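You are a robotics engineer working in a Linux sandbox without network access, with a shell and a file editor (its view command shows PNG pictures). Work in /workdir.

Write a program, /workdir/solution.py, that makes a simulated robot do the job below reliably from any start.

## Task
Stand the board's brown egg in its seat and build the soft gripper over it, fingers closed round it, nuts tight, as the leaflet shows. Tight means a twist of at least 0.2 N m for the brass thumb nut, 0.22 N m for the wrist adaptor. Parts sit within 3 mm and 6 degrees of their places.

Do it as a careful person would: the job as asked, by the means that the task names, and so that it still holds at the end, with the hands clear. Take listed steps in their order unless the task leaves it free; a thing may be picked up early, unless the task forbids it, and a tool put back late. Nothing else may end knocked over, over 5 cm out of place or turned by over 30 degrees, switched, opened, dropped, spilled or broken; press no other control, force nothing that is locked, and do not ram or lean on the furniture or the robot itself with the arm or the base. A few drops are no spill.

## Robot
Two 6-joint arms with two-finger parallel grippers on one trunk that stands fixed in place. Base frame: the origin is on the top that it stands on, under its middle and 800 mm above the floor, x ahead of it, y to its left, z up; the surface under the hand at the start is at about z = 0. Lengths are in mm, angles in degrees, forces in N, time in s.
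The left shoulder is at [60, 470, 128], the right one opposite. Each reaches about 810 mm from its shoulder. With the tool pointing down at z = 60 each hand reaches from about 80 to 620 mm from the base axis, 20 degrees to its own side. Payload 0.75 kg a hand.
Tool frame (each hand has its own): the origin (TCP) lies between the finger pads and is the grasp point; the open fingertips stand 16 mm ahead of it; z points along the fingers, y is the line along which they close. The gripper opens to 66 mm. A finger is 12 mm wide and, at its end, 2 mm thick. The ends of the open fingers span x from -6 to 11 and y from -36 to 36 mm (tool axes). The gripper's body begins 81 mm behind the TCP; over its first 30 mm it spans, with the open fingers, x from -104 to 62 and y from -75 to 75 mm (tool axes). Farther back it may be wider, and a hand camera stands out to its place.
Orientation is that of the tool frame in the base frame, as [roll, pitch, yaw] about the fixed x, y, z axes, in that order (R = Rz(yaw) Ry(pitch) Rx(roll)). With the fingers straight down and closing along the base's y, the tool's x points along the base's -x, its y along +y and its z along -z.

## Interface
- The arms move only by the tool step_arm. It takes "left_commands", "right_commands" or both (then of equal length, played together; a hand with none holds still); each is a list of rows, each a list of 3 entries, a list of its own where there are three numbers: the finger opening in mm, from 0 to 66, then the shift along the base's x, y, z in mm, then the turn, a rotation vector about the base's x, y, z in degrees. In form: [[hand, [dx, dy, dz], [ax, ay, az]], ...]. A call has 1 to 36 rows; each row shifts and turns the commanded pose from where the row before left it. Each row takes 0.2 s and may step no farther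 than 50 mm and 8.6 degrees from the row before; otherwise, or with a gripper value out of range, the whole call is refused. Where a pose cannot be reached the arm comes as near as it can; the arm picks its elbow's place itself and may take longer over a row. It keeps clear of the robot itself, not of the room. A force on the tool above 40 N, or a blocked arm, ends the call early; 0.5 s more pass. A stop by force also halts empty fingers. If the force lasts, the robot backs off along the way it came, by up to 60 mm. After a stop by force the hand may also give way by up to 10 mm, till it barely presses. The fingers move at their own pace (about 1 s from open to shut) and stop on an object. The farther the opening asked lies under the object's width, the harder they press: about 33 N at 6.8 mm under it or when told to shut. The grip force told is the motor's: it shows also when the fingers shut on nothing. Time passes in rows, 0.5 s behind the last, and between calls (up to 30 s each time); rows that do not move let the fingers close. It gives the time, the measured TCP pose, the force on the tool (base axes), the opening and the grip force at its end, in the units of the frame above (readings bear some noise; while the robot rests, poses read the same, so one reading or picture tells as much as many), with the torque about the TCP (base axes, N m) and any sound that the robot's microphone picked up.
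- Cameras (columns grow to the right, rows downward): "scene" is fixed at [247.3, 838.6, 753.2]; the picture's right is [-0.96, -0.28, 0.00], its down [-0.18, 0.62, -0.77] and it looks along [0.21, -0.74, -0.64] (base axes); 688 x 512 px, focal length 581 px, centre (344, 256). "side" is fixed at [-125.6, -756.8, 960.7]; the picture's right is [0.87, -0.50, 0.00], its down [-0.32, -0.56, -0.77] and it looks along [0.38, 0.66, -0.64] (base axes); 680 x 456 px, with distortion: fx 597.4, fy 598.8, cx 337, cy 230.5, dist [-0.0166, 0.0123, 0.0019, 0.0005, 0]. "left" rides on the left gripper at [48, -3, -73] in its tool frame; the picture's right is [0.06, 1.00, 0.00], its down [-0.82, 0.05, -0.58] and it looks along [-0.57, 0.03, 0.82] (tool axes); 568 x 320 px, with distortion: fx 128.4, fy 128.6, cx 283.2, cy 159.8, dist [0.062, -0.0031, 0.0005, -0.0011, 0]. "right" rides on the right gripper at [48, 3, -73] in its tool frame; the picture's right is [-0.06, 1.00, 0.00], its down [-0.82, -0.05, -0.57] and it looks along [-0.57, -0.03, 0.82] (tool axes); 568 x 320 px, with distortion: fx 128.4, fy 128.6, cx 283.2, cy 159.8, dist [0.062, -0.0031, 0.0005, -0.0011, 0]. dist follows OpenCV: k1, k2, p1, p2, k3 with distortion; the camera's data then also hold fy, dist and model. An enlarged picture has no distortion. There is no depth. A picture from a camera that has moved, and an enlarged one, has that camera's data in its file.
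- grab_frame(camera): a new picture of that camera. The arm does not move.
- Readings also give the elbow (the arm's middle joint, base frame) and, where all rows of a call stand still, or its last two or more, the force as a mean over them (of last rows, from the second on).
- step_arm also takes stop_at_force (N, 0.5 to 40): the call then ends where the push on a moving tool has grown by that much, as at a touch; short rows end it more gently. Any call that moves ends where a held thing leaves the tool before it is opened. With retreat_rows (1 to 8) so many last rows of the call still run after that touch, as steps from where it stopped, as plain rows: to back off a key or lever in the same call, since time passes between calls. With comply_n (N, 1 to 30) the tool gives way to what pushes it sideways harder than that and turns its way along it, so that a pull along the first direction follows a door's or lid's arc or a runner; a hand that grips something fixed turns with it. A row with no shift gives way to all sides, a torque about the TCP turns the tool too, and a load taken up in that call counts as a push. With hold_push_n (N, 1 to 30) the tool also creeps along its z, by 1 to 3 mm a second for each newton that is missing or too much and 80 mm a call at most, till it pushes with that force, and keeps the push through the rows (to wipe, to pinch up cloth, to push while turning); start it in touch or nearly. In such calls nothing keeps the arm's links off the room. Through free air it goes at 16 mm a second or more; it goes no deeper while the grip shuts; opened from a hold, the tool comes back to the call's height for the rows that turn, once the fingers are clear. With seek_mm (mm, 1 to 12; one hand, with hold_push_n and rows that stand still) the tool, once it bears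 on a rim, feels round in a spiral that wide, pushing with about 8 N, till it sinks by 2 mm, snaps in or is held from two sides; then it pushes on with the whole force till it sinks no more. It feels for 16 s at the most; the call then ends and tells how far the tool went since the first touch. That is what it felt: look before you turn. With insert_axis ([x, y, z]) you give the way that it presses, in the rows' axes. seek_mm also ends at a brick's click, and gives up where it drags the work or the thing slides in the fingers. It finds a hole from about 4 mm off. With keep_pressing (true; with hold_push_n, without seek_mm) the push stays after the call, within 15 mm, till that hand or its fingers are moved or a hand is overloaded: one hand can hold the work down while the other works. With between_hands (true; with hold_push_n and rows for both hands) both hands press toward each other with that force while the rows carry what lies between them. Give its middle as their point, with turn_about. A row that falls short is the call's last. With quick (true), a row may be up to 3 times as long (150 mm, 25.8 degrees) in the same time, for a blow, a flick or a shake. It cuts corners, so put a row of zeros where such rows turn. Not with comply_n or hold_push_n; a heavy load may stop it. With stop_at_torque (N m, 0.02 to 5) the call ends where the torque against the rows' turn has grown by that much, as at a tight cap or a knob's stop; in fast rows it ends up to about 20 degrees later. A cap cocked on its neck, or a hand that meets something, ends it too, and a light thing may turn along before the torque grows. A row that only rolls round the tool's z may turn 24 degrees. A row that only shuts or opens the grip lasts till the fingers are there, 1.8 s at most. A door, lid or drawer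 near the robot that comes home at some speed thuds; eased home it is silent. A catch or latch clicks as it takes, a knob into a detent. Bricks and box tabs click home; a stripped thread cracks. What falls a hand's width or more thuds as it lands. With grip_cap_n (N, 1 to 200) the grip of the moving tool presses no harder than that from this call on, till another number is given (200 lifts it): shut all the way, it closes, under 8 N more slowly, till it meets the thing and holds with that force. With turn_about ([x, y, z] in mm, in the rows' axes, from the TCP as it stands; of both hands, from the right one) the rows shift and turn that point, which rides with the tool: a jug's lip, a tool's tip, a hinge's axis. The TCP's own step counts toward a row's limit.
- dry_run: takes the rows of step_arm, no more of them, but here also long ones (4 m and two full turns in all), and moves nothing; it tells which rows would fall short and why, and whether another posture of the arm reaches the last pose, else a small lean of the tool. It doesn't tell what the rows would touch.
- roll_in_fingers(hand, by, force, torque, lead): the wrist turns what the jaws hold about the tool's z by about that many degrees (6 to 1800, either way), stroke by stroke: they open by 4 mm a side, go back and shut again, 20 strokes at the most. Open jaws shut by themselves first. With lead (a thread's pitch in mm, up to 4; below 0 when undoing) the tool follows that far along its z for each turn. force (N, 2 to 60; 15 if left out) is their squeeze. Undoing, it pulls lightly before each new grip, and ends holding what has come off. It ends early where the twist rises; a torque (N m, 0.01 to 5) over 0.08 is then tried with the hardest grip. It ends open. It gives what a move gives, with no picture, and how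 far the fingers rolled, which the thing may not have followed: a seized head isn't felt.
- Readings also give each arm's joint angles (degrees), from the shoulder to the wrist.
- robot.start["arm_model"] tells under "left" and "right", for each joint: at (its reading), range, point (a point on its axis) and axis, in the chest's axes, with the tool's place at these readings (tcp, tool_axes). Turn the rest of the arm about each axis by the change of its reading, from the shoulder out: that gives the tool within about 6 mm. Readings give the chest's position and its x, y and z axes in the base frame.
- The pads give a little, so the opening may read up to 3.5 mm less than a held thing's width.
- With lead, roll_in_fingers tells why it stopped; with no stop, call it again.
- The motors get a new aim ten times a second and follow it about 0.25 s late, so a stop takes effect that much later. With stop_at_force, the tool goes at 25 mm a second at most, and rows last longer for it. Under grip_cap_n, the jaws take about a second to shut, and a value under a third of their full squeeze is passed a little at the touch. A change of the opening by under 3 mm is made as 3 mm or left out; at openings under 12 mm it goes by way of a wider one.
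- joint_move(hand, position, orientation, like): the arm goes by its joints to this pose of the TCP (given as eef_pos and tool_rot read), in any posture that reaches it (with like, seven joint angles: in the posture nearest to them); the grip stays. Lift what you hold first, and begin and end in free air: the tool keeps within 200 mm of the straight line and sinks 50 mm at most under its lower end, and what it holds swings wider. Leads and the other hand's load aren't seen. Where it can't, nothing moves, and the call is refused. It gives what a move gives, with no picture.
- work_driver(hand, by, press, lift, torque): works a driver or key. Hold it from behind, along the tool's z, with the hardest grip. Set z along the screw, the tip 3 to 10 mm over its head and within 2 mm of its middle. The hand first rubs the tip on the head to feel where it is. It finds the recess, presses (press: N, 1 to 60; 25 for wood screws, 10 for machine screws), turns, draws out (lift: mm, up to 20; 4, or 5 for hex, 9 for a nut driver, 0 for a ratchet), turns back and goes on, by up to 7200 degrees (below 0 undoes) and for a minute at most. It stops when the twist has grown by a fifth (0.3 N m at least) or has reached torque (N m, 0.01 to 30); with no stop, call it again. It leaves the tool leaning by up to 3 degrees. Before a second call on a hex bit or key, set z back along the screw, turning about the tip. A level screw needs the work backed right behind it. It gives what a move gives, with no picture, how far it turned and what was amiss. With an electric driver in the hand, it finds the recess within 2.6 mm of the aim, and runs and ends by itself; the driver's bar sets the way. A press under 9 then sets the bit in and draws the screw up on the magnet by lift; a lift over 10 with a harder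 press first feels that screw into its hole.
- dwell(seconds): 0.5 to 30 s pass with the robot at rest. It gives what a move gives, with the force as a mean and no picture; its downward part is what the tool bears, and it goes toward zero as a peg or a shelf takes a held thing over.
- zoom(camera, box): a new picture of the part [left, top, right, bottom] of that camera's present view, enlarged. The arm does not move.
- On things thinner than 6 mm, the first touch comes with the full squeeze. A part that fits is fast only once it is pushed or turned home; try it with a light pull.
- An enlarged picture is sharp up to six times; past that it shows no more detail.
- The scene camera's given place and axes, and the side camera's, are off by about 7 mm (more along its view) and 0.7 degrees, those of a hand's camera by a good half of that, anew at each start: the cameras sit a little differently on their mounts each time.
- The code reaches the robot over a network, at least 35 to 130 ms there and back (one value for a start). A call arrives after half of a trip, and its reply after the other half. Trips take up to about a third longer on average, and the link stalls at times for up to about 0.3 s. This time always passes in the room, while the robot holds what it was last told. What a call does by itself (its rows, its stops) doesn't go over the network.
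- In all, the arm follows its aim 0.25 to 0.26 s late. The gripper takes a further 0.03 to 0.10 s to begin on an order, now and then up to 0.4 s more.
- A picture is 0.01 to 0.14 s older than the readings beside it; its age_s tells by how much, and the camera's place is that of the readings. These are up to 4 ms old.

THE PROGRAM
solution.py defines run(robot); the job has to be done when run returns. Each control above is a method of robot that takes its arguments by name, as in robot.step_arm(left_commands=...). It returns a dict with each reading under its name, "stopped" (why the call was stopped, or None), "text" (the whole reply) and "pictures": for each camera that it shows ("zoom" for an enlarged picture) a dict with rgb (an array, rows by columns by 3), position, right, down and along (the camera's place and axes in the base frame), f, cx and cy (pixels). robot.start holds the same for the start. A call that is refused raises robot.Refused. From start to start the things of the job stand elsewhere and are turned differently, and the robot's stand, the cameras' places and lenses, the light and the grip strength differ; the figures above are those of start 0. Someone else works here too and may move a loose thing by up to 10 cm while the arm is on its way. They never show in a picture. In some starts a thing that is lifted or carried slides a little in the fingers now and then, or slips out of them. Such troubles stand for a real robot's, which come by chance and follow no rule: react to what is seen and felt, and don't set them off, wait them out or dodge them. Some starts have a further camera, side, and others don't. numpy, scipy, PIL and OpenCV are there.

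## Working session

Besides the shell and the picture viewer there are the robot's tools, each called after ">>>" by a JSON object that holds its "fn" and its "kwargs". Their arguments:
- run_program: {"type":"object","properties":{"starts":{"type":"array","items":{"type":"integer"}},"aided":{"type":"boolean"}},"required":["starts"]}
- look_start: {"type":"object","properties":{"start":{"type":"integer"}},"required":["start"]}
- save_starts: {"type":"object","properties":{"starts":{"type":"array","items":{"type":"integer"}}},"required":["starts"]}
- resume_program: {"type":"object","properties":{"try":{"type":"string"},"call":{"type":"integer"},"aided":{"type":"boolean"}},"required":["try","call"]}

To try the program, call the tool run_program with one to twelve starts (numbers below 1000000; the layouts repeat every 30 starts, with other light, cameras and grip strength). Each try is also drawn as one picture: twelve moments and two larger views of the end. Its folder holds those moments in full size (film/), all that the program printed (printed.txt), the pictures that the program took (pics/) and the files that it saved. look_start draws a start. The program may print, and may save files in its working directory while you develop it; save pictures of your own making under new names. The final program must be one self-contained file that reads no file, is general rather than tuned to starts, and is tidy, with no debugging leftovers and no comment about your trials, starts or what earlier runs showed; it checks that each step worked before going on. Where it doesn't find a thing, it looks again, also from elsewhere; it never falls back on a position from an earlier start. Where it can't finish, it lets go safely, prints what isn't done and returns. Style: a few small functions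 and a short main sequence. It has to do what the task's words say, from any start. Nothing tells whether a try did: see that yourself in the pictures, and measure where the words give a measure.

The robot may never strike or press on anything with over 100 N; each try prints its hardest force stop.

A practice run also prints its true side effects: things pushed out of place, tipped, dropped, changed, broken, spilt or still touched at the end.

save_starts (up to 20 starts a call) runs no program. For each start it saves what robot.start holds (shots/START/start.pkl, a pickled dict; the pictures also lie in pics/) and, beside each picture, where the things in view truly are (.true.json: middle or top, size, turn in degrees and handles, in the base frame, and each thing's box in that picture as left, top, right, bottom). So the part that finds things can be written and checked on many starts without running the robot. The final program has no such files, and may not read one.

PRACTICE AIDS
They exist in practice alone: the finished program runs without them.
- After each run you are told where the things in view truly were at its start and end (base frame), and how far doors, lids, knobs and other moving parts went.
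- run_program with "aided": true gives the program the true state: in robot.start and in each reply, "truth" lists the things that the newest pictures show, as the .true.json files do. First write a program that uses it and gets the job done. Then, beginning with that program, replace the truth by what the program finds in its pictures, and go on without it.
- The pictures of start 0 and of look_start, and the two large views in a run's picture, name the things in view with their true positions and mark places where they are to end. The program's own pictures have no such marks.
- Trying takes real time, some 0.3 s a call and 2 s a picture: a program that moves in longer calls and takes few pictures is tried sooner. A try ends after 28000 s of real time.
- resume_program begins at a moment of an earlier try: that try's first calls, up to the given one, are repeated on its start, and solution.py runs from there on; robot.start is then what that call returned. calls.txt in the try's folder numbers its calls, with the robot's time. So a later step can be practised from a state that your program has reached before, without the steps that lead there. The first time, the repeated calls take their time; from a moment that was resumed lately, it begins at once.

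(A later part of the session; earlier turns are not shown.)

```bash
cd /workdir; cat src/b_shapes.py; cat dev/hooks.py; cat dev/r_job.py; cat dev/config.py; cat build.py
```

```text
# ------------------------------------------------------------------------------------------------ shapes

class Shape:
    """Edges to look for, and convex solids that hide things and must not be hit."""

    def __init__(self, step=1.0):
        self.step = step
        self.edges = np.zeros((0, 10))  # point, tangent, outward, length
        self.rounds = np.zeros((0, 7))  # axis x and y, radius, z, normal r and z, length
        self.corners, self.faces, self.tints = [], [], []

    def line(self, a, b, outward):
        a, b = np.array([a, b], float)
        count = max(1, round(norm(b - a) / self.step))
        points = a + (np.arange(count)[:, None] + .5) / count * (b - a)
        rest = np.r_[unit(b - a), unit(np.array(outward, float)), norm(b - a) / count]
        self.edges = np.vstack([self.edges, np.c_[points, np.tile(rest, (count, 1))]])
        return self

    def circle(self, radius, z, outward, at=(0, 0)):
        count = max(16, round(2 * np.pi * radius / self.step))
        ray = move(about(Z, np.arange(count) * 360 / count), X)
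        self.edges = np.vstack([self.edges, np.c_[
            ray * radius + (*at, z), np.cross(Z, ray), unit(outward[0] * ray + outward[1] * Z),
            np.full(count, 2 * np.pi * radius / count)]])
        return self

    def hole(self, radius, z, side, at=(0, 0)):
        return self.circle(radius, z, (0, side), at)

    def solid(self, points, tint=None):
        hull = ConvexHull(points)
        self.corners.append(hull.points[hull.vertices])
        self.faces.append(hull.equations[np.unique(hull.equations.round(3) + 0., True, axis=0)[1]])
        self.tints.append(tint)
        return self

    def block(self, outline, z0, z1, tint=None):
        return self.solid([(*p, z) for p in outline for z in (z0, z1)], tint)

    def rim(self, outline, z0, z1):
        """The edges of a plate whose outline runs anticlockwise."""
        points = outline[norm(outline - np.roll(outline, 1, 0), axis=1) > 1e-3]
        after = np.roll(points, -1, 0)
        normals = turned(unit(after - points), -90)
        for p, q, n, before in zip(points, after, normals, np.roll(normals, 1, 0)):
            self.line((*p, z0), (*q, z0), (*n, -1)).line((*p, z1), (*q, z1), (*n, 1))
            if n @ before < .8:
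                self.line((*p, z0), (*p, z1), (*(n + before), 0))
        return self

    def plate(self, outline, z0, z1, tint=None):
        return self.rim(outline, z0, z1).block(outline, z0, z1, tint)

    def lathe(self, profile, tint=None, at=(0, 0), rims=(-1,)):
        """A convex body of revolution. The profile lists radius and height from the bottom up."""
        profile = np.array(profile, float)
        for a, b in zip(profile, profile[1:]):
            count = max(1, round(norm(b - a) / self.step))
            points = a + (np.arange(count)[:, None] + .5) / count * (b - a)
            rest = np.r_[turned(unit(b - a), -90), norm(b - a) / count]
            self.rounds = np.vstack([self.rounds, np.c_[np.tile(at, (count, 1)), points,
                                                        np.tile(rest, (count, 1))]])
        for i in rims:
            self.circle(*profile[i], (1, -1 if i == 0 else 1), at)
        kept = profile[np.unique(np.linspace(0, len(profile) - 1, 7).round().astype(int))]
        return self.solid([(*p, z) for radius, z in kept for p in arc(radius, at=at)], tint)

    def rod(self, radius, z0, z1, tint=None, at=(0, 0), rims=(0, -1)):
        return self.lathe([(radius, z0), (radius, z1)], tint, at, rims)

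    def pin(self, radius, z0, z1, tint=None, at=(0, 0), taper=(1, 1)):
        return self.lathe([(radius, z0), (radius, z1 - taper[1]), (radius - taper[0], z1)], tint, at)

    def done(self, middle=None):
        most = max(map(len, self.faces))
        self.planes = np.array([np.resize(f, (most, 4)) for f in self.faces], np.float32)
        middles = [(c.min(0) + c.max(0)) / 2 for c in self.corners]
        self.balls = np.array([(*m, norm(c - m, axis=1).max()) for m, c in zip(middles, self.corners)])
        self.points = np.vstack(self.corners)
        self.middle = Z * ((self.points[:, 2].min() + self.points[:, 2].max()) / 2 if middle is None else middle)
        self.radius = norm(self.points - self.middle, axis=1).max()
        return self

    def vagueness(self, eye):
        """The covariance that is left in even the best fit of a picture."""
        return loose(self.middle, .1, 12 / self.radius)

    def hides(self, points, eye):
        """Which of the points the solids hide from the eye."""
        rays, middles = eye - points, self.balls[:, :3]
        t = np.clip((middles @ rays.T - (points * rays).sum(1)) / (rays * rays).sum(1), 0, 1)
        miss = points + t[..., None] * rays - middles[:, None]
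        solid, i = np.nonzero((miss * miss).sum(2) < self.balls[:, 3:] ** 2)
        planes = self.planes[solid]
        a = np.einsum('nkj,nj->nk', planes[..., :3], points[i].astype(np.float32)) + planes[..., 3]
        b = (self.planes[..., :3] @ eye + self.planes[..., 3])[solid]
        t = a / np.where(abs(a - b) < 1e-9, -1e-9, a - b)
        hit = np.where(a > b, t, 0).max(1, initial=0) < np.where(a > b, 1, t).min(1, initial=1)
        return np.bincount(i[hit], minlength=len(points)) > 0

    def outline(self, eye):
        """Points on the edges and contours that the eye sees, with outward normals and seen lengths."""
        points, tangents, outward = np.split(self.edges[:, :9], 3, 1)
        across = np.cross(tangents, unit(points - eye))
        across *= np.where((across * outward).sum(1) < 0, -1, 1)[:, None]
        found = [(points, unit(across), self.edges[:, 9] * norm(across, axis=1), outward)]
        x, y, radius, z, nr, nz, length = self.rounds.T
        cos = (nr * radius + nz * (z - eye[2])) / np.maximum(nr * np.hypot(eye[0] - x, eye[1] - y), 1e-9)
        seen = abs(cos) < .995
        for side in (1, -1):
            a = np.arctan2(eye[1] - y, eye[0] - x) + side * np.arccos(np.clip(cos, -1, 1))
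            c, s = np.cos(a), np.sin(a)
            points, normals = np.c_[x + radius * c, y + radius * s, z], np.c_[nr * c, nr * s, nz]
            lengths = length * norm(np.cross(np.c_[-nz * c, -nz * s, nr], unit(points - eye)), axis=1)
            found.append((points[seen], normals[seen], lengths[seen], normals[seen]))
        points, normals, lengths, outward = map(np.concatenate, zip(*found))
        seen = ~self.hides(points + .25 * outward, eye)
        return points[seen], normals[seen], lengths[seen]


class Squashed(Shape):
    """A soft shape, pressed to a share of its width across a direction."""

    def __init__(self, shape, across, share):
        vars(self).update(vars(shape))
        self.press = np.eye(3) - (1 - share) * np.outer(across, across)

    def outline(self, eye):
        undo = np.linalg.inv(self.press)
        points, normals, lengths = super().outline(undo @ eye)
        return points @ self.press, unit(normals @ undo), lengths


class Ovoid(Shape):
    """One smooth body of revolution. Its contour tells how it leans to the sides, but no other turn."""

    def vagueness(self, eye):
        return loose(pose(np.degrees(np.arctan2(eye[1], eye[0])) * Z, self.middle), .1, (1.5, 40, 40))

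    def outline(self, eye):
        normals = move(swing(Z, eye - self.middle) @ about(Z, np.arange(0, 360, 2.5)), X)
        for _ in range(3):
            radius, z = (np.interp(normals[:, 2], self.rounds[:, 5], self.rounds[:, k]) for k in (2, 3))
            points = np.c_[radius[:, None] * unit(normals[:, :2]), z]
            normals = unit(np.cross(np.cross(eye - points, normals), eye - points))
        return points, normals, norm(points - np.roll(points, 1, 0), axis=1)


POSTS = thrice([(70, 0)])
RACK_SLOTS = [(100, y) for y in (-256, -200, -144)]
SPARE_EGG = (-61, 358)
BOARD_EDGE, MAT_EDGE, EGG_REST = rect(-115, 144.5, -300, 300), rect(-122, 298, -307, 404), (-80.3, 258)


def add_board(shape):
    """The board with its rack and egg rest. The origin lies on the board, under the middle of the stand."""
    shape.plate(BOARD_EDGE, -8, 0).plate(rect(120, 126, -285, -115), 0, 122, 'metal')
    shape.circle(23, 14, (1, 1), EGG_REST).hole(19, 14, 1, EGG_REST)
    for a in range(0, 360, 60):
        shape.block(np.r_[arc(23, a, a + 60), arc(21, a, a + 60, step=60)] + EGG_REST, 0, 14, 'metal')
    ends = [-285] + [y + side for _, y in RACK_SLOTS for side in (-11.25, 11.25)] + [-115]
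    for a, b in zip(ends[::2], ends[1::2]):
        shape.plate(rect(74, 120, a, b), 116, 122, 'metal')
    return shape


def add_stand(shape):
    foot = np.vstack([arc(18, 0, 345, post, 15) for post in POSTS] + [arc(56, 0, 345, step=15)])
    shape.plate(foot[ConvexHull(foot).vertices], 0, 12, 'metal').pin(4.8, 12, 22, 'metal')
    for post in POSTS:
        shape.rod(8, 12, 152, 'metal', post).pin(4, 152, 174, 'metal', post)
    return shape


def egg_shape():
    a = np.linspace(.01, np.pi - .01, 120)
    up = -np.cos(a)
    profile = np.c_[21.5 * np.sin(a) * (1 - .09 * up - .02 * up * up), 28.5 * (1 + up)]
    return Ovoid(9).lathe(profile, 'shell', rims=()).done()


def palm_shape():
    shape, tine = Shape(1.5), np.array([(32, -16), (56, -16), (56, -10.5), (52, -6.5), (28.8, -6.5)])
    fork = turned(np.vstack([tine, tine[::-1] * (1, -1)]), 60)
    shape.rim(thrice(np.vstack([arc(12, -90, 90, (70, 0), 20), arc(35.8, 19.6, 33.4), fork,
                                arc(35.8, 86.6, 100.4)])), 0, 8).block(arc(28.8), 0, 8, 'white')
    for a, post in zip((0, 120, 240), POSTS):
        shape.block(turned([*arc(12, -90, 90, (70, 0), 45), (0, 12), (0, -12)], a), 0, 8, 'white')
        shape.hole(4.6, 8, 1, post)
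        for side in (1, -1):
            shape.block(turned(np.r_[tine[1:4], [(15, -6.5), (15, -16)]] * (1, side), a + 60), 0, 8, 'white')
    return shape.rod(9, 8, 32, 'white').pin(4, 32, 58).done(6)


def manifold_shape():
    shape = Shape(1.5).block(arc(22), 0, 12, 'white').hole(4.8, 12, 1)
    shape.rim(thrice(np.vstack([arc(11, -90, 90, (40, 0), 20), arc(22, 30, 90, step=15)])), 0, 12)
    for a in (0, 120, 240):
        shape.block(turned([*arc(11, -90, 90, (40, 0), 45), (0, 11), (0, -11)], a), 0, 12, 'white')
        shape.hole(5.1, 12, 1, turned((40, 0), a))
    return shape.done()


def finger_shape():
    """The head, barb and flange of a bellows finger. The bellows hang below and curl toward -x."""
    shape = Shape().plate(rect(-10.7, 10.7, -13.5, 13.5), 0, 16, 'white').pin(4, 16, 35, 'brass', taper=(1.5, 3))
    shape.plate(rect(-10.3, 10.3, -9.7, 9.7), -17, -9.5, 'white').block(rect(-10, 10, -6, 6), -9.5, 0)
    spine = [(0, -17), (0, -40), (-2, -63), (-6, -86), (-12, -107)]
    for ends in zip(spine, spine[1:]):
        shape.solid([(x + dx, y, z) for x, z in ends for dx in (-9, 10) for y in (-10, 10)], 'white')
    return shape.done(8)


@lru_cache(64)
def jaws_shape(opening):
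    """The two fingers of a hand in the tool frame, with the parts of the hand that its camera sees."""
    shape = Shape()
    for side in (1, -1):
        def place(*points):
            return (np.array(points, float) + (0, opening / 2, 0)) * (1, side, 1)
        near, far, heel, back, root = place((9.03, -.1, 15.25), (-.81, -.1, 15.25), (9.03, 1.6, 15.25),
                                            (21.01, 27.74, -44), (-26.32, 7.11, -55))
        shape.line(near, far, (0, -side, 1)).line(near, heel, (1, 0, 1))
        shape.line(heel, back, (1, side, .5)).line(far, root, (-1, -side, 0))
        shape.solid([near, far, heel, far + heel - near, back, root, *place((22, 5.5, -44), (-26, 23, -55))],
                    'black')
        shape.solid(place(*[(x, y, z) for x, z in arc(10.8, 0, 345, (17.83, -51.81), 15) for y in (6, 45)]))
        shape.solid(place(*[(x, y, z) for x in (-26, 20) for y in (7, 45) for z in (-50, -80)]))
    return shape.block(rect(-60, 25, -90, 90), -90, -70).done()


BOARD, STAND = add_board(Shape(3)).done(), add_stand(Shape(2)).done()
MAT = Shape(4).plate(MAT_EDGE, -23, -8).done()
STATION = add_stand(add_board(Shape(4))).plate(MAT_EDGE, -23, -8).done()
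EGG, PALM, MANIFOLD, FINGER = egg_shape(), palm_shape(), manifold_shape(), finger_shape()
SEAT = Shape().rod(17.9, 0, 27.9, 'black').hole(16.5, 27.9, 1).hole(5.2, 0, -1).done()
SEAT_FOOT = Shape().block(arc(17.9), 0, 27.9).hole(5.2, 0, -1).done()
NUT = Shape(.7).rod(7.95, .2, 5.3, 'brass').rod(12.7, 5.3, 14.8, 'brass').hole(4.45, 14.8, 1).hole(4.45, .2, -1).done()
RING = Shape(.5).rod(8, .3, 9.7, 'blue').hole(4.35, 9.7, 1).hole(4.35, .3, -1).done()
ADAPTOR = Shape().rod(21, .3, 17.5, 'metal').rod(20.2, 17.5, 29.8, 'metal', rims=(-1,)).rod(6.85, 29.8, 32.7, 'brass')
ADAPTOR = ADAPTOR.pin(3.45, 32.7, 44.7, 'brass', taper=(1, 2)).hole(4.4, .3, -1).done(16)
COUPLING = Shape(.6).rod(7.4, .3, 13.7, 'metal').rod(7.9, 13.7, 25.6, 'blue').hole(4.65, .3, -1).done(18)


# ---- development aids
import pickle, os, time as _time
def overlay(view, items, scale=1, colour=(0,255,0)):
    im = cv2.resize(view.rgb, None, fx=scale, fy=scale, interpolation=cv2.INTER_CUBIC)
    for k,(shape, T, owner) in enumerate(items):
        uv = np.round((view.marks(shape, T, owner).pixels + .5) * scale - .5).astype(int)
        im[uv[:,1].clip(0,im.shape[0]-1), uv[:,0].clip(0,im.shape[1]-1)] = colour[k] if isinstance(colour,list) else colour
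    return im
class Fake:
    def __init__(s, start): s.start = start
import sys, io
_G = globals()
class _P(pickle.Pickler):
    def persistent_id(s, o):
        if isinstance(o, Shape):
            for k, v in _G.items():
                if v is o and k.isupper(): return k
        if type(o).__name__ == 'Kind':
            return 'KIND:' + o.name
        if o is _G.get('_ROBOT', _P): return 'ROBOT'
class _U(pickle.Unpickler):
    def persistent_load(s, k):
        if k.startswith('KIND:'): return KINDS[k[5:]]
        return _G.get('_ROBOT') if k == 'ROBOT' else _G[k]
    def find_class(s, m, n):
        if m == 'SOL': return _G[n]
        return super().find_class(m, n)
def _vget(s):
    d = dict(s.__dict__); d['image'] = None; d['maps'] = {}; d['rgb'] = cv2.imencode('.png', s.rgb)[1]; return d
def _vset(s, d):
    s.__dict__.update(d); s.rgb = cv2.imdecode(s.rgb, 1); s.image = cv2.GaussianBlur(np.sqrt(s.rgb.astype(np.float32) + 4) * 16, (0, 0), .8)
View.__getstate__, View.__setstate__ = _vget, _vset
import types
_M = sys.modules['SOL'] = types.ModuleType('SOL')
for _k, _v in list(_G.items()):
    if isinstance(_v, type) and _v.__module__ in (View.__module__, 'SOL') and not _k.startswith('_'):
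        setattr(_M, _k, _v)
for _v in list(vars(_M).values()):
    if isinstance(_v, type): _v.__module__ = 'SOL'
def save(obj, name):
    with open(name, 'wb') as f: _P(f).dump(obj)
def load(name):
    with open(name, 'rb') as f: return _U(f).load()
np.set_printoptions(suppress=True, linewidth=190, precision=1)
_LOG = []
def log(*a):
    if not _LOG: _LOG.append(open('log.txt', 'a'))
    _LOG[0].write(' '.join(map(str, a)) + '\n'); _LOG[0].flush()
WALL = {}; _KEYS = set(); _T0 = _time.time()
< truncated lines 295-334 >
..._G.get('VERBOSE', 0) > 1 and name == 'station':
            shot(view, [t for t in s.things() if t is not thing and name != 'station' and _G.get('VERBOSE')] + [thing], name + ('' if r else '_NO' if r is False else '_hid'))
    return r
Cell.observe = _spied_observe
_track = track
def track(shape, start, doubt, *a, **k):
    _FITS.append((_track(shape, start, doubt, *a, **k), doubt)); return _FITS[-1][0]
_endwise = endwise
def endwise(part, views):
    r = _endwise(part, views)
    if np.isfinite(r) and _G.get('_ROBOT') is not None: log('    endwise', part.kind.name, len(views), '%.1f' % r)
    return r
_identify = identify
def identify(shape, poses, centre, views, *a):
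    r = _identify(shape, poses, centre, views, *a)
    if _G.get('_CONFIRMING'):
        log('    identify', [k.name for k in KINDS.values() if k.shape is shape], len(poses), 'evidence %.1f score %.2f like %.2f' % (r[0], r[1].score, r[2]), 'at', move(inv(CELL.board.world()) @ r[1].pose, shape.middle), 'tilt %.0f' % angle(r[1].pose[:3, 2], Z))
        _CONFIRMING[:] = [views, _CONFIRMING[1] + [(r, shape)]]
    return r
_confirm = confirm
def confirm(cell, part):
    _G['_CONFIRMING'] = [[], []]
    try: return _confirm(cell, part)
    finally:
        views, found = _G.pop('_CONFIRMING')
        if found:
            (_, f, _), shape = max(found, key=lambda x: x[0][0]); os.makedirs('o', exist_ok=True)
            for i, v in enumerate(views):
                cv2.imwrite('o/%04d_confirm%d_%s.jpg' % (cell.robot.n, i, part.kind.name), overlay(v, [(shape, part.world() if part.sure else f.pose, part)])[..., ::-1])
            save((cell, (part, views)), 'cf_%d.pkl' % cell.robot.n)
def _wrap(name, show=None):
    f = _G[name]
    def g(*a, **k):
        r = _G['_ROBOT']; n, t = r.n, _time.process_time()
        part = [x.kind.name for x in a if isinstance(x, Part)]
        try: out = f(*a, **k)
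        except Setback as e:
            log(name, *part, 'calls %d-%d' % (n, r.n), 'SETBACK', e)
            if isinstance(a[0], Cell) and not os.path.exists('ck_%d.pkl' % r.n): save((a[0], None), 'ck_%d.pkl' % r.n)
            raise
        log(name, *part, 'calls %d-%d t %.0f cpu %.1f' % (n, r.n, r.time, _time.process_time() - t), show(out, *a) if show else '')
        return out
    _G[name] = g
def _where(c, p): return '%s tilt %.0f' % (move(inv(c.board.world()), p.centre()), angle(p.world()[:3, 2], Z))
def spy_on():
    _wrap('confirm', lambda o, c, p: _where(c, p))
    _wrap('easiest', lambda o, c, p, w: '%s %s %s theta %.0f tilt %.0f rest %s' % (o[3].kind.name, _where(c, o[3]), o[0].name, angle(o[1][:3, 2], -Z), angle((o[3].world() @ o[1])[:3, 2], -Z), None if o[2] is w else twist(o[2].way[-1])))
    for n in ('put_down', 'insert', 'slide', 'nestle', 'screw', 'tamp', 'withdraw', 'inspect', 'unload', 'recover', 'draw_out'): _wrap(n)
    _wrap('pick', lambda o, c, p, a, g: 'back %d width %.1f off %s' % (o, a.width, twist(p.local @ g)))
    _wrap('bring'); _wrap('release')
    _wrap('look_round', lambda o, c, *a: '; '.join(p.kind.name + ' ' + _where(c, p) for p in c.parts[3:] if not p.placed))
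def checkpoint(c, extra=None):
    save((c, extra), 'ck_%d.pkl' % c.robot.n); log('CHECKPOINT', c.robot.n, 't %.0f wall %.0f cpu %.0f' % (c.robot.time, _time.time() - _T0, _time.process_time()), {k: [round(x) for x in v] for k, v in WALL.items()})
def start(robot):
    """A fresh cell, or the one named in dev/resume.txt."""
    path = open('/workdir/dev/resume.txt').read().split()
    robot = _G['_ROBOT'] = Spy(robot); spy_on()
    if 'pictures' in robot.start and robot.start.get('time', 1) == 0:
        c = _G['CELL'] = Cell(robot); begin(c); checkpoint(c); return c, None
    robot.n = int(path[1]); c, extra = load('/workdir/runs/%s/ck_%s.pkl' % tuple(path))
    c.begun = True; _G['CELL'] = c
    for p in c.parts:
        if not isinstance(p.shape, Squashed): p.shape = p.kind.shape
    return c, extra
def state(arm, goal=None, tag=''):
    e = twist(inv(goal) @ arm.world() @ arm.load.local) if goal is not None else twist(arm.world())
    log('   ', tag, arm.robot.n, 'err', e, 'F', arm.force, 'T', arm.torque.round(2).tolist(), 'w %.1f' % arm.width, arm.robot.last.get('stopped'))
def first(c, name): return [p for p in c.parts if p.kind.name == name and not p.placed]

_snap = Cell.snap
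def _spied_snap(s, camera, centre=None, radius=None):
    v = _snap(s, camera, centre, radius)
    if _G.get('RECORD') is not None:
        RECORD.append(dict(n=s.robot.n, camera=camera.name, view=v, q=[a.q.copy() for a in s.arms], width=[a.width for a in s.arms], whole=centre is None))
    return v
Cell.snap = _spied_snap

_press = Arm.push
def _spied_press(s, axis, force, *a, **k):
    before, t = s.world(), s.robot.time
    r = _press(s, axis, force, *a, **k); seek = k; L = s.robot.last
    log('    press', s.robot.n, force, seek, 'went', (s.world() - before)[:3, 3], 'err', twist(inv(_G['GOAL']) @ s.load.world()) if s.load and 'GOAL' in _G else '', 'F', s.force, 'mean', L.get(s.name + '_mean force'), 'w %.1f t %.1f' % (s.width, s.robot.time - t), (r or '')[17:110])
    return r
Arm.push = _spied_press
_align = align
def align(cell, arm, site, *a, **k):
    n = cell.robot.n; _align(cell, arm, site, *a, **k); _G['GOAL'] = site.world()[-1]
    log('    align %d-%d' % (n, cell.robot.n), arm.error(arm.load.local, site.world()[-2]), 'doubt', np.sqrt(np.diag(cell.belief.doubt(arm.load, site.base)).clip(0)))
_watch, _fit = watch, fit
def watch(cell, arm, site, camera=None):
    r = _watch(cell, arm, site, camera)
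    if arm.load.kind.name == 'finger': log('    watch', cell.robot.n, camera and camera.name, r, arm.error(arm.load.local, site.world()[-1]), 'F', arm.force, 'stand', twist(cell.stand.local))
    return r
_holds, _inspect = Site.holds, inspect
def _spied_holds(s, part):
    r = _holds(s, part)
    if norm(s.gap(part)) < 25 and _G.get('_ROBOT') is not None: log('    holds', _G['_ROBOT'].n, r, 'short %.1f' % s.shortfall(part), 'misfit %.1f mm %.1f deg' % s.misfit(part))
    return r
Site.holds = _spied_holds
def inspect(cell, part, site):
    try: return _inspect(cell, part, site)
    finally: log('    misfit %.1f mm %.1f deg' % site.misfit(part), twist(inv(site.matching(part).world()[-1]) @ part.world()), 'doubt', np.sqrt(np.diag(cell.belief.doubt(part, part.parent)).clip(0)), 'stand', twist(cell.stand.local)[[0, 1, 5]], 'board', twist(cell.board.local)[[0, 1, 5]])
def fit(cell, name, base, way, *a, **k):
    count = _G.setdefault('COUNT', {}); count[name] = count.get(name, 0) + 1
    done = [p for p in cell.parts if p.placed and p.kind.name == name]
    if name in _G.get('SKIP', ()): return
    if len(done) >= count[name]:
        return min(done, key=lambda p: norm((inv(base.world()) @ p.world())[:2, 3] - way[-1][:2, 3]))
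    log('FIT', name, count[name]); r = _fit(cell, name, base, way, *a, **k); checkpoint(cell); return r
def report(c, part, base, goal):
    e = twist(inv(base.world() @ goal) @ part.world())
    log('  REPORT', part.kind.name, e[:3], 'tilt %.1f' % angle((base.world() @ goal)[:3, 2], part.world()[:3, 2]), 'turn', e[3:], 'doubt', np.sqrt(np.diag(c.belief.doubt(part, base)).clip(0)))
def view_from(c, folder, k):
    import json, glob
    f = glob.glob('/workdir/runs/%s/pics/%03d_*.png' % (folder, k))[0]
    p = json.load(open(f[:-3] + 'json')); p['rgb'] = cv2.imread(f)[..., ::-1].copy(); v = View(p)
    best = None
    for arm in c.arms:
        q = joint_angles(arm.shoulder, arm.side, v.told @ inv(arm.camera.mounts[0]))
        if arm.name in p.get('camera', p.get('of', 'left')): arm.q = q; return c.stamp(v, arm.camera)

_enter = enter
def enter(arm, site, *a, **k):
    start, axis = site.world()[-2], site.axis()
    c0 = arm.correct; trail = []
    def spy(*a, **k):
        r = c0(*a, **k); e = twist(inv(start) @ arm.load.world()); trail.append('%.1f,%.1f,%.1f|%.0f' % (*e[:3], arm.bearing(axis))); return r
    arm.correct = spy
    try: r = _enter(arm, site, *a, **k)
    finally: del arm.correct
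    log('    enter', r, '  '.join(trail)); return r

_wind, _tighten, _best = wind, tighten, best_stroke
_TRAIL = []
def _tq(arm, S):
    e = (inv(S) @ arm.world() @ pose(at=PINCH))[:3, 3]
    return '[%.1f,%.1f,%.1f F%.0f,%.0f,%.0f T%.2f/%.2f w%.1f]' % (*e, *arm.force, -arm.torque @ arm.reading[:3, 2], arm.torque[2], arm.width)
def wind(arm, held, axis, *a, **k):
    c = _G['CELL']; S = c.board.world() @ _G['HOME'] if 'HOME' in _G else axis
    t0 = _tq(arm, axis); r = _wind(arm, held, axis, *a, **k); e = inv(axis) @ arm.world() @ held
    log('    wind', arm.robot.n, 't %.0f' % arm.robot.time, t0, '->', _tq(arm, axis), 'tilt %.1f' % angle(e[:3, 2], Z), 'stand', twist(c.stand.local)[[0, 1, 5]], 'h %.1f' % (inv(c.stand.world()) @ axis)[2, 3], (r or '')[17:70]); return r
def tighten(arm, axis, *a, **k):
    s0 = arm.follow; trail = []
    def spy(*a, **k):
        r = s0(*a, **k); trail.append(_tq(arm, axis)); return r
    arm.follow = spy
    try: r = _tighten(arm, axis, *a, **k)
    finally: del arm.follow
    log('    tighten', arm.robot.n, '%.2f' % r, ' '.join(trail)); return r
def best_stroke(cell, arm, part):
    r = _best(cell, arm, part); log('    stroke', arm.name, 'worth %.1f lean %.0f angle %.0f' % (r[0], angle(r[1][0, :3, 2], -Z) if len(r[1]) else 0, STEP * (len(r[1]) - 1))); return r
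def last_view(c, folder, arm):
    """The enlarged picture that was taken nearest to where the arm stands."""
    import json, glob
    at = (arm.reading @ arm.camera.mounts[0])[:3, 3]
    f = min(glob.glob('/workdir/runs/%s/pics/*zoom.json' % folder), key=lambda f: norm(json.load(open(f))['position'] - at))
    p = json.load(open(f)); p['rgb'] = cv2.imread(f[:-4] + 'png')[..., ::-1].copy()
    return c.stamp(View(p), arm.camera)

_JOB = {'egg seat': 'seat', 'test egg': 'egg', 'gripper palm': 'palm', 'seal ring': 'ring', 'air manifold': 'manifold', 'brass thumb nut': 'nut', 'wrist adaptor': 'adaptor', 'inlet coupling': 'coupling', 'bellows finger': 'finger', 'trial stand': 'stand'}
def log_truth(cell, tag='', only=None):
    things = cell.robot.__dict__.get('truth')
    if not things: return
    if isinstance(things, dict): things = things.get('things', [])
    things = [t for t in things if t.get('name') in _JOB]; o = cell.stand.world()[:3, 3] * (1, 1, 0)
    for t in things:
        if t['name'] == 'trial stand': o = (np.array(t['centre']) - move(about(Z, t['yaw']), 16 * X)) * (1, 1, 0)
    log('    TRUTH', tag, '; '.join('%s %s y%d t%d' % (_JOB[t['name']], (np.array(t['centre']) - o * (t['name'] != 'trial stand')).round().astype(int).tolist(), t['yaw'], t.get('tilt', 0)) for t in things if norm((np.array(t['centre']) - o)[:2]) < 110 or _JOB[t['name']] == only))
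_inspect2, _confirm2, _pinch = inspect, confirm, pinch
def inspect(cell, part, site):
    try: return _inspect2(cell, part, site)
    finally: log_truth(cell, 'inspect')
_lead, _bearing = Arm.lead, Arm.bearing
def _spied_lead(s, held, goals, *a, **k):
    seen = []
    s.bearing = lambda axis: seen.append(_bearing(s, axis)) or seen[-1]
    try: return _lead(s, held, goals, *a, **k)
    finally:
        del s.bearing
        if max(seen, default=0) > 5: log('    lead', s.robot.n, s.name, 'bearing', np.array(seen), 'F', s.force, 'q', s.q)
Arm.lead = _spied_lead
def pinch(part, arm, grip, *a):
    n = arm.robot.n
    try: return _pinch(part, arm, grip, *a)
    finally:
        if not a: log('    pinch %d-%d' % (n, arm.robot.n), arm.error(inv(grip), part.world()), 'w %.1f' % arm.width, 'q', arm.q)
VERBOSE = 1; TRIES = 4; SKIP = (); LIMIT = 9999
START = int(''.join(ch for ch in os.getcwd().split('/')[-1].replace('mock', 'start').split('start')[-1].split('_')[0] if ch.isdigit()) or 0)
exec(open('/workdir/dev/config.py').read())
class TimeUp(BaseException): pass
_print = print
def print(*a):
    import traceback
    log('PRINT', _G['_ROBOT'].n, *a)
    if sys.exc_info()[0] not in (None, Setback): log('CRASH', traceback.format_exc())
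    elif sys.exc_info()[0]: log('    at', ' > '.join(f.name for f in traceback.extract_tb(sys.exc_info()[2]) if f.name not in ('g', 'spy') and f.name[0] != '_')); log_truth(CELL, 'setback')
_fit2 = fit
def fit(cell, name, base, *a, **k):
    if base is None: return
    try: return _fit2(cell, name, base, *a, **k)
    except Setback as e:
        log('FAILED', e); raise
_play = Arm.play
def _limited(s, *a, **k):
    if s.robot.time > _G.setdefault('T0', s.robot.time) + LIMIT: raise TimeUp
    r = _play(s, *a, **k)
    if r and 'seek_mm' not in k and 'stop_at_torque' not in k: log('   STOP', s.robot.n, r[:200])
    return r
Arm.play = _limited
def run(robot):
    try:
        c, _ = start(robot); build(c)
    except TimeUp: log('TIME UP')
    except Setback as e: log('ENDED', e)
    except Exception:
        import traceback; log('CRASH', traceback.format_exc())
    checkpoint(CELL); _G['LIMIT'] = 99999
    withdraw(CELL)
    for camera in CELL.fixed: CELL.snap(camera); log_truth(CELL, 'end')
LIMIT = 3300
_leans = leans
def leans(c, egg, limit):
    t = c.robot.time; r = _leans(c, egg, limit); z = egg.local[:3, 2]
    log('MEASURE', r, 'est %.1f dir %.0f' % (angle(z, Z), np.degrees(np.arctan2(z[1], z[0]))), 'true', _G.get('_TILT'), 'doubt', np.sqrt(np.diag(c.belief.doubt(egg, c.stand)).clip(0)), 'pivot', move(egg.local, EGG_PIVOT), 'took %.0f' % (c.robot.time - t))
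    return r
_build = build
def build(c):
    _build(c); log('JOB DONE t %.0f' % c.robot.time); checkpoint(c)
    for camera in c.fixed: c.snap(camera); log_truth(c, 'done')
    egg, = [p for p in c.parts if p.placed and p.shape is EGG]
    if c.robot.time < 2750:
        d = move(about(Z, np.random.default_rng(START).uniform(0, 360)), X); T = upright(egg)
        egg.local = inv(c.stand.world()) @ pivot(move(T, EGG_PIVOT), swing(Z, Z - .03 * d)) @ T
        log('TIP toward %.0f' % np.degrees(np.arctan2(d[1], d[0]))); nudge(c, egg, 2.5 * d)
        persist(c, lambda: right_egg(c, egg), 'egg again'); log('RIGHTED t %.0f' % c.robot.time)
_approach = approach
def approach(cell, part, arm, grip, fast=False, opening=None):
    if opening:
        z = (part.world() @ grip)[:3, 2]; log('   cage', arm.name, opening, 'from %.0f lean %.0f' % (np.degrees(np.arctan2(-z[1], -z[0])), angle(z, -Z)), 'x', (part.world() @ grip)[2, 0].round())
    return _approach(cell, part, arm, grip, fast, opening)
_settle = Arm.settle
def _s(s, held, goal, tol, tries=10):
    r = _settle(s, held, goal, tol, tries)
    if tries == 6 and s.load is None: log('   settled', s.robot.n, s.error(held, goal), 'w %.1f' % s.width, 'true', _G.get('_TILT'))
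    return r
Arm.settle = _s
import glob,sys,os
here=os.path.dirname(os.path.abspath(__file__))
code=''.join(open(f).read() for f in sorted(glob.glob(here+'/src/[a-z]_*.py'))).rstrip()+'\n'
open(here+'/dev/sol.py','w').write(code)
if len(sys.argv)>1:
    extra=''.join('\n\n'+open(here+'/dev/'+f).read() for f in sys.argv[1:] if f!='final')
    open(here+'/solution.py','w').write(code+extra)
```

```bash
cd /workdir; cat src/a_geometry.py; cat /tmp/ed.py; cat dev/mock.py | head -150; cat dev/planall.py; sed -n 45,90p dev/hooks.py
```

```text
"""Builds the soft gripper on its trial stand, round the board's egg.

Every thing is a small model of edges and convex solids. The models are fitted to the edges in the camera
pictures, and one Kalman filter keeps the places of the things together with the errors of arms and cameras.
Lengths are in mm, angles in degrees, and poses are 4 x 4 matrices, often stacked.
"""
from collections import namedtuple
from functools import lru_cache
from itertools import islice, product

import cv2
import numpy as np
from scipy.sparse.csgraph import dijkstra
from scipy.spatial import ConvexHull
from scipy.spatial.transform import Rotation

cv2.setNumThreads(1)
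X, Y, Z = np.eye(3)
norm = np.linalg.norm


class Setback(Exception):
    """A step did not work out. It may be tried again."""


# ---------------------------------------------------------------------------------------------- geometry

def unit(v):
    return v / np.maximum(norm(v, axis=-1, keepdims=True), 1e-12)


def angle(a, b):
    return np.degrees(np.arccos(np.clip((unit(a) * unit(b)).sum(-1), -1, 1)))


def frame(axes, at):
    T = np.zeros(np.broadcast_shapes(np.shape(axes)[:-2], np.shape(at)[:-1]) + (4, 4))
    T[..., :3, :3], T[..., :3, 3], T[..., 3, 3] = axes, at, 1
    return T


def pose(turn=(0, 0, 0), at=(0, 0, 0)):
    """The pose with this rotation vector and this origin."""
    axes = Rotation.from_rotvec(np.reshape(turn, (-1, 3)), degrees=True).as_matrix()
    return frame(axes.reshape(np.shape(turn) + (3,)), at)


def about(axis, degrees):
    return pose(np.multiply.outer(degrees, axis))


def along(axis, distance):
    return frame(np.eye(3), np.multiply.outer(distance, axis))


def inv(T):
    axes = T[..., :3, :3].swapaxes(-1, -2)
    return frame(axes, -(axes @ T[..., :3, 3:])[..., 0])


def move(T, points):
    if np.ndim(points) == 1:
        return T[..., :3, :3] @ points + T[..., :3, 3]
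    return points @ T[..., :3, :3].swapaxes(-1, -2) + T[..., None, :3, 3]


def twist(T):
    """Origin and rotation vector of a pose, as six numbers."""
    turn = Rotation.from_matrix(T[..., :3, :3].reshape(-1, 3, 3)).as_rotvec(degrees=True)
    return np.concatenate([T[..., :3, 3], turn.reshape(T.shape[:-2] + (3,))], -1)


def untwist(six):
    return pose(six[..., 3:], six[..., :3])


def adjoint(T):
    """Carries a small twist from the frame T to the frame that T is given in."""
    axes = T[:3, :3]
    return np.block([[axes, np.radians(np.cross(T[:3, 3], axes.T).T)], [np.zeros((3, 3)), axes]])


def swing(a, b):
    """The smallest turn that takes direction a to direction b."""
    return pose(unit(np.cross(a, b) + 1e-9 * X) * np.expand_dims(angle(a, b), -1))


def pivot(point, T):
    """The motion T, carried out about a point."""
    return pose(at=point) @ T @ pose(at=-np.asarray(point))


def spread(*sigmas):
    return np.diag(np.square(np.hstack(sigmas)).astype(float))


def combine(a, b):
    """All products of two stacks of poses."""
    return (a.reshape(-1, 1, 4, 4) @ b.reshape(1, -1, 4, 4)).reshape(-1, 4, 4)


def directions(count):
    """Up, down, and directions spread evenly between."""
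    k = np.arange(count)
    return move(about(Z, 137.5 * k) @ about(Y, np.degrees(np.arccos(1 - 2 * k / (count - 1)))), Z)


def arc(radius, first=0, last=330, at=(0, 0), step=30):
    a = np.radians(np.linspace(first, last, int(np.ceil(abs(last - first) / step)) + 1))
    return np.c_[np.cos(a), np.sin(a)] * radius + at


def turned(outline, degrees):
    return np.asarray(outline, float) @ about(Z, degrees)[:2, :2].T


def thrice(outline):
    return np.vstack([turned(outline, a) for a in (0, 120, 240)])


def rect(x0, x1, y0, y1):
    return np.array([[x0, y0], [x1, y0], [x1, y1], [x0, y1]], float)


def grid(area, step, z=0):
    """Points all over a rect."""
    xs, ys = (np.arange(a, b, step) for a, b in zip(area[0], area[2]))
    return np.stack(np.meshgrid(xs, ys, z, indexing='ij'), -1).reshape(-1, 3)


def within(area, points):
    return ((points[..., :2] > area[0]) & (points[..., :2] < area[2])).all(-1)


import re
def sub(f, a, b, n=1):
    s = open('/workdir/src/' + f.replace('.py', '') + '.py').read()
    assert s.count(a) >= 1, (f, a)
    assert n != 1 or s.count(a) == 1, (f, a, s.count(a))
    open('/workdir/src/' + f.replace('.py', '') + '.py', 'w').write(s.replace(a, b))
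def fn(f, name, new, indent=''):
    """Replaces a whole def."""
    s = open('/workdir/src/' + f.replace('.py', '') + '.py').read()
    m = re.search(r'^%sdef %s\(.*?(?=^\n%s(?:%s\S|\Z)|^\n\n\S|\n*\Z)' % (indent, name, '' if indent else '\n', indent), s, re.S | re.M)
    assert m, (f, name)
    tail = s[m.end():]
    new = new.strip('\n') + ('\n' if tail.strip() else '') if new.strip() else ''
    if not new: tail = tail[1 if indent else 2:]
    open('/workdir/src/' + f.replace('.py', '') + '.py', 'w').write(s[:m.start()] + new + tail)
"""python3 mock.py START : runs /workdir/solution.py's logic against a perfect robot, with vision stubbed."""
import sys, os, pickle, json
st = int(sys.argv[1]); os.makedirs('/tmp/mock%d' % st, exist_ok=True); os.chdir('/tmp/mock%d' % st)
if os.path.exists('log.txt'): os.remove('log.txt')
sys.path.insert(0, '/workdir/dev')
exec(open('/workdir/solution.py').read())
from truth import truth
class Mock:
    class Refused(Exception): pass
    def __init__(s):
        s.start = pickle.load(open('/workdir/shots/%d/start.pkl' % (st % 30), 'rb')); s.r = {k: v for k, v in s.start.items() if k != 'pictures'}; s.turned = 0; s.cmd = {}
    def sag(s, arm, q):
        _, fore, tool = links(arm.shoulder, arm.side, q + .01 * np.eye(7, 6, -1)); h = .05 * fore[..., 2, 3] + .145 * move(tool, -96 * Z)[..., 2]
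        return (h[1:] - h[0]) / .01 / STIFFNESS
    def step_arm(s, **k):
        name = 'left' if 'left_commands' in k else 'right'; rows = k[name + '_commands']; arm = [a for a in CELL.arms if a.name == name][0]
        assert 1 <= len(rows) <= 36; json.dumps(k)
        lim = 3 if k.get('quick') else 1
        T = s.cmd.setdefault(name, links(arm.shoulder, arm.side, arm.q + s.sag(arm, arm.q))[2]); r = s.r = dict(s.r, stopped=None, text='')
        for o, d, a in rows:
            assert 0 <= o <= 66 and norm(d) <= 50 * lim and norm(a) <= 8.6 * lim, (o, d, a)
            T[:3, 3] += d; T[:3, :3] = pose(a)[:3, :3] @ T[:3, :3]
            if 'stop_at_torque' in k: s.turned += norm(a)
        r['time'] += .2 * len(rows) + .6; r[name + '_wrist_torque'] = [0, 0, .4 * (s.turned > 2200)]; r[name + '_wrist_force'] = [0, 0, 0]
        if 'stop_at_torque' in k and s.turned > 2200: r['stopped'] = 'torque'
        if 'hold_push_n' in k and arm.load is not None:
            ax = np.array(k['insert_axis']); T[:3, 3] += ax * ((GOAL - arm.load.world())[:3, 3] @ ax - 6 * (arm.load.kind.name in ('nut', 'adaptor'))); s.turned = 0
        q = joint_angles(arm.shoulder, arm.side, T); P = links(arm.shoulder, arm.side, q - s.sag(arm, q))[2]
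        if o < 1:
            near = arm.load or min(CELL.parts, key=lambda p: norm(p.centre() - move(arm.world(), PINCH))); o = near.kind.girth(inv(near.world()) @ arm.world()) - 1
        r[name + '_grip_width'] = o; r[name + '_eef_pos'] = P[:3, 3]; r[name + '_tool_rot'] = Rotation.from_matrix(P[:3, :3]).as_euler('xyz', degrees=True)
        return r
    def dwell(s, **k): s.r = dict(s.r, time=s.r["time"] + k["seconds"]); return s.r
    def zoom(s, **k): s.r = dict(s.r, time=s.r['time'] + .3); return s.r
def snap(s, camera, centre=None, radius=None):
    if centre is not None: camera.box(centre, radius)
    s.robot.zoom(); import copy
    return s.stamp(copy.copy(camera.first), camera)
Cell.snap = snap; Cell.observe = lambda *a, **k: True; endwise = lambda *a: 99; Cell.sample_board = lambda *a: None
FRICTION = FRICTION * 1e-3
NAMES = {'egg seat': 'seat', 'test egg': 'egg', 'gripper palm': 'palm', 'seal ring': 'ring', 'air manifold': 'manifold', 'brass thumb nut': 'nut', 'wrist adaptor': 'adaptor', 'inlet coupling': 'coupling'}
o, things = truth(st)
def find_station(s):
    s.board.local = pose(at=o + 23 * Z)
    for t in (s.board, s.stand, s.mat, s.station): s.belief.reset(t, spread(1, 1, 1, .1, .1, .1))
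Cell.find_station = find_station
def true_pose(kind, t):
    return about(Z, t['yaw'])[:3, :3], t
def true_pose(kind, t):
    tilt = t.get('tilt', 0)
    R = about(Z, t['yaw']) @ about(Y, tilt)
    pts = kind.shape.points
    return pose(at=np.array(t['centre'], float)) @ R @ pose(at=-(pts.min(0) + pts.max(0)) / 2)
def search(cell, views, spots):
    if len(cell.parts) > 3: return
    for t in things:
        if t['name'] in NAMES:
            kind = KINDS[NAMES[t['name']]]; Part(cell, kind, true_pose(kind, t))
def confirm(cell, part):
    views = []
    for _ in range(2): views.append(cell.examine(part.centre(), part.kind.shape.radius + 18, views, [part]))
    part.sure = True
SKIP = sys.argv[2].split(',') if len(sys.argv) > 2 else (); LIMIT = 9999; TRIES = 2
def save(*a): pass
run(Mock())
"""python3 planall.py starts : planning only, with true places."""
import sys, pickle, time
from sol import *
from truth import truth
np.set_printoptions(suppress=True, linewidth=190, precision=0)
class Fake:
    def __init__(s, start): s.start = start
NAMES = {'egg seat': 'seat', 'test egg': 'egg', 'gripper palm': 'palm', 'seal ring': 'ring', 'air manifold': 'manifold', 'brass thumb nut': 'nut', 'wrist adaptor': 'adaptor', 'inlet coupling': 'coupling'}
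def true_pose(kind, t):
    pts = kind.shape.points
    return pose(at=np.array(t['centre'], float)) @ about(Z, t['yaw']) @ about(Y, t.get('tilt', 0)) @ pose(at=-(pts.min(0) + pts.max(0)) / 2)
def setup(st):
    o, things = truth(st)
    c = Cell(Fake(pickle.load(open('/workdir/shots/%d/start.pkl' % st, 'rb'))))
    c.board.local = pose(at=o + 23 * Z)
    for t in (c.board, c.stand, c.mat, c.station): c.belief.reset(t, spread(1, 1, 1, .1, .1, .1))
    for slot in RACK_SLOTS: Part(c, KINDS['finger'], c.board.world() @ pose(at=(*slot, 122)))
    for t in things:
        if t['name'] in NAMES: kind = KINDS[NAMES[t['name']]]; Part(c, kind, true_pose(kind, t))
    return c
def where(c, p): return '%s tilt %.0f' % (move(inv(c.board.world()), p.centre()), angle(p.world()[:3, 2], Z))
def hard(c, parts, site, name, out):
    opts = []
    for pains, (enough, more) in enumerate(zip((16, 19, 35, np.inf), zip(*[plans(c, p, site) for p in parts]))):
        opts += [(*m, pains) for m in more]; b = min(opts, key=lambda o: o[0])
        if b[0] < enough: break
    cost, arm, grip, stop, p, pains = b; t = '%s %.0f p%d%s' % (name, cost, pains, '' if stop is site else 'D')
    if np.isfinite(cost):
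        T = p.world() @ grip; op = opening_for(c, arm, p, T); back = reach(c, arm, p, p.world(), T[None], op, 1)[0, 0]
        arm.width = op; c.other(arm).q = PARKED; q = arm.joints(backed(T, back)); sp = c.airspace(arm)
        path = escape(arm, q, sp, (9, -99), c.chance); rooms = sp(path)[:, 0]; arm.q = PARKED
        cen, rad = arm.spheres(arm.joints(T)[None], op); keep = np.r_[hand_spheres(round(op))[:, 2] < -20, [True] * 6]
        hi = Obstacles([(t.shape, t.world()) for t in c.things() if t is not p]).clearance(cen[:, keep], rad[keep])[0]
        if hi < 12 or cost > 26: t += ' %s %s skew%.0f lean%.0f q3 %.0f op%d back%d hi%.1f esc%d min%.1f route %s' % (where(c, p), arm.name[0], np.degrees(grip[2, 1]), angle(T[:3, 2], -Z), q[2], op, back, hi, len(path) - 1, rooms.min(), find_route(arm, path[-1], sp, c.chance) is not None)
    else: t += where(c, p)
    out.append(t); return cost, p
if __name__ == '__main__':
  import sol
  for st in map(int, sys.argv[1:]):
    c = setup(st); out = []
    def fit(cell, name, base, way, *a, **k):
        site = Site(base, way); parts = [p for p in c.parts if p.kind.name == name and not p.placed]
        if not parts: out.append('no ' + name); return base
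        best = min([(next(plans(c, p, site))[0], p) for p in parts], key=lambda o: o[0])
        if best[0] >= 16:
            best = hard(c, parts, site, name, out)
        p = best[1]; p.parent, p.local, p.placed = base, way[-1], True
        return p
    sol.fit = fit; sol.right_egg = lambda *a: None; sol.build(c)
    print(st, '; '.join(out), flush=True)
_LOG = []
def log(*a):
    if not _LOG: _LOG.append(open('log.txt', 'a'))
    _LOG[0].write(' '.join(map(str, a)) + '\n'); _LOG[0].flush()
WALL = {}; _KEYS = set(); _T0 = _time.time()
class Spy:
    """Counts calls and keeps the last reply."""
    def __init__(s, robot, n=0): s.r, s.n, s.start, s.Refused, s.last, s.time = robot, n, robot.start, robot.Refused, None, 0
    def __getattr__(s, k):
        def call(**kw):
            t = _time.time(); r = getattr(s.r, k)(**kw); w = WALL.setdefault(k, [0, 0, 0]); w[0] += 1; w[1] += _time.time() - t; w[2] += r.get('time', s.time) - (s.time or r.get('time', 0)); s.n += 1; s.last = r; s.time = r.get('time', s.time)
            if r.get('truth'):
                s.__dict__['truth'] = r['truth']; th = r['truth']; th = th.get('things', []) if isinstance(th, dict) else th
                for t in th:
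                    if t.get('name') == 'test egg' and t['centre'][2] > 70 and t.get('tilt', 0) != _G.get('_TILT'):
                        _G['_TILT'] = t.get('tilt', 0); log('   EGG', s.n, 't %.0f' % s.time, k, 'tilt', _G['_TILT'], t['centre'], t['yaw'])
            for key in r:
                if 'sound' in key or 'heard' in key: log('   SOUND', s.n, key, r[key])
            if 'truth' not in k and k == 'step_arm' and not any('sound' in key or 'heard' in key for key in r):
                for line in r.get('text', '').split('\n'):
                    if any(w in line for w in ('crack', 'thud', 'click', 'heard', 'sound')): log('   SOUND', s.n, line[:150])
            return r
        return call
_send = Arm.send
def _spied_send(s, path, *a, **k):
    q0 = s.q.copy(); r = _send(s, path, *a, **k); goal = np.reshape(path, (-1, 6))[-1]
    if r or abs(goal - s.q).max() > 4.5 or _G.get('VERBOSE', 0) > 2:
        log('   send', s.robot.n, s.name, len(np.reshape(path, (-1, 6))), 'rows from', q0, 'to', goal, 'miss', s.q - goal, 'F', s.force, r, s.robot.last['text'][:400].replace('\n', ' | ') if abs(goal - s.q).max() > 5 else '')
    return r
Arm.send = _spied_send
def shot(view, things, tag=''):
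    im = overlay(view, [(t.shape, t.world(), t) for t in things], colour=[(255,0,255)] * (len(things) - 1) + [(0,255,0)])
    n = _G['_ROBOT'].n
    os.makedirs('o', exist_ok=True); cv2.imwrite('o/%04d_%s.jpg' % (n, tag), im[..., ::-1])
_observe = Cell.observe
_FITS = []
def _spied_observe(s, thing, view, least=.5, pushes=(0,)):
    d = np.sqrt(np.diag(s.belief.doubt(thing, view.camera)).clip(0)); del _FITS[:]
    r = _observe(s, thing, view, least, pushes)
    if _G.get('_ROBOT') is not None:
        name = thing.kind.name if hasattr(thing, 'kind') else 'stand' if thing is s.stand else 'board' if thing is s.board else 'station' if thing is s.station else 'jaws'
        minor = name in ('station', 'jaws'); loosepart = hasattr(thing, 'kind') and not thing.placed
        if (_FITS or loosepart) and (_G.get('VERBOSE', 0) > minor or not r and not minor):
            log('   see', s.robot.n, view.camera.name, name, r, ' / '.join('score %.2f seen %d sur %.0f' % (f.score, f.seen, surprise(f, D)) for f, D in _FITS), 'step', _FITS and _FITS[-1][0].step, 'doubt', d)
        if _FITS and not minor and (name not in ('stand', 'board') and loosepart or r is False or len(_FITS) > 1 and r) or _G.get('VERBOSE', 0) > 1 and name == 'station':
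            shot(view, [t for t in s.things() if t is not thing and name != 'station' and _G.get('VERBOSE')] + [thing], name + ('' if r else '_NO' if r is False else '_hid'))
```

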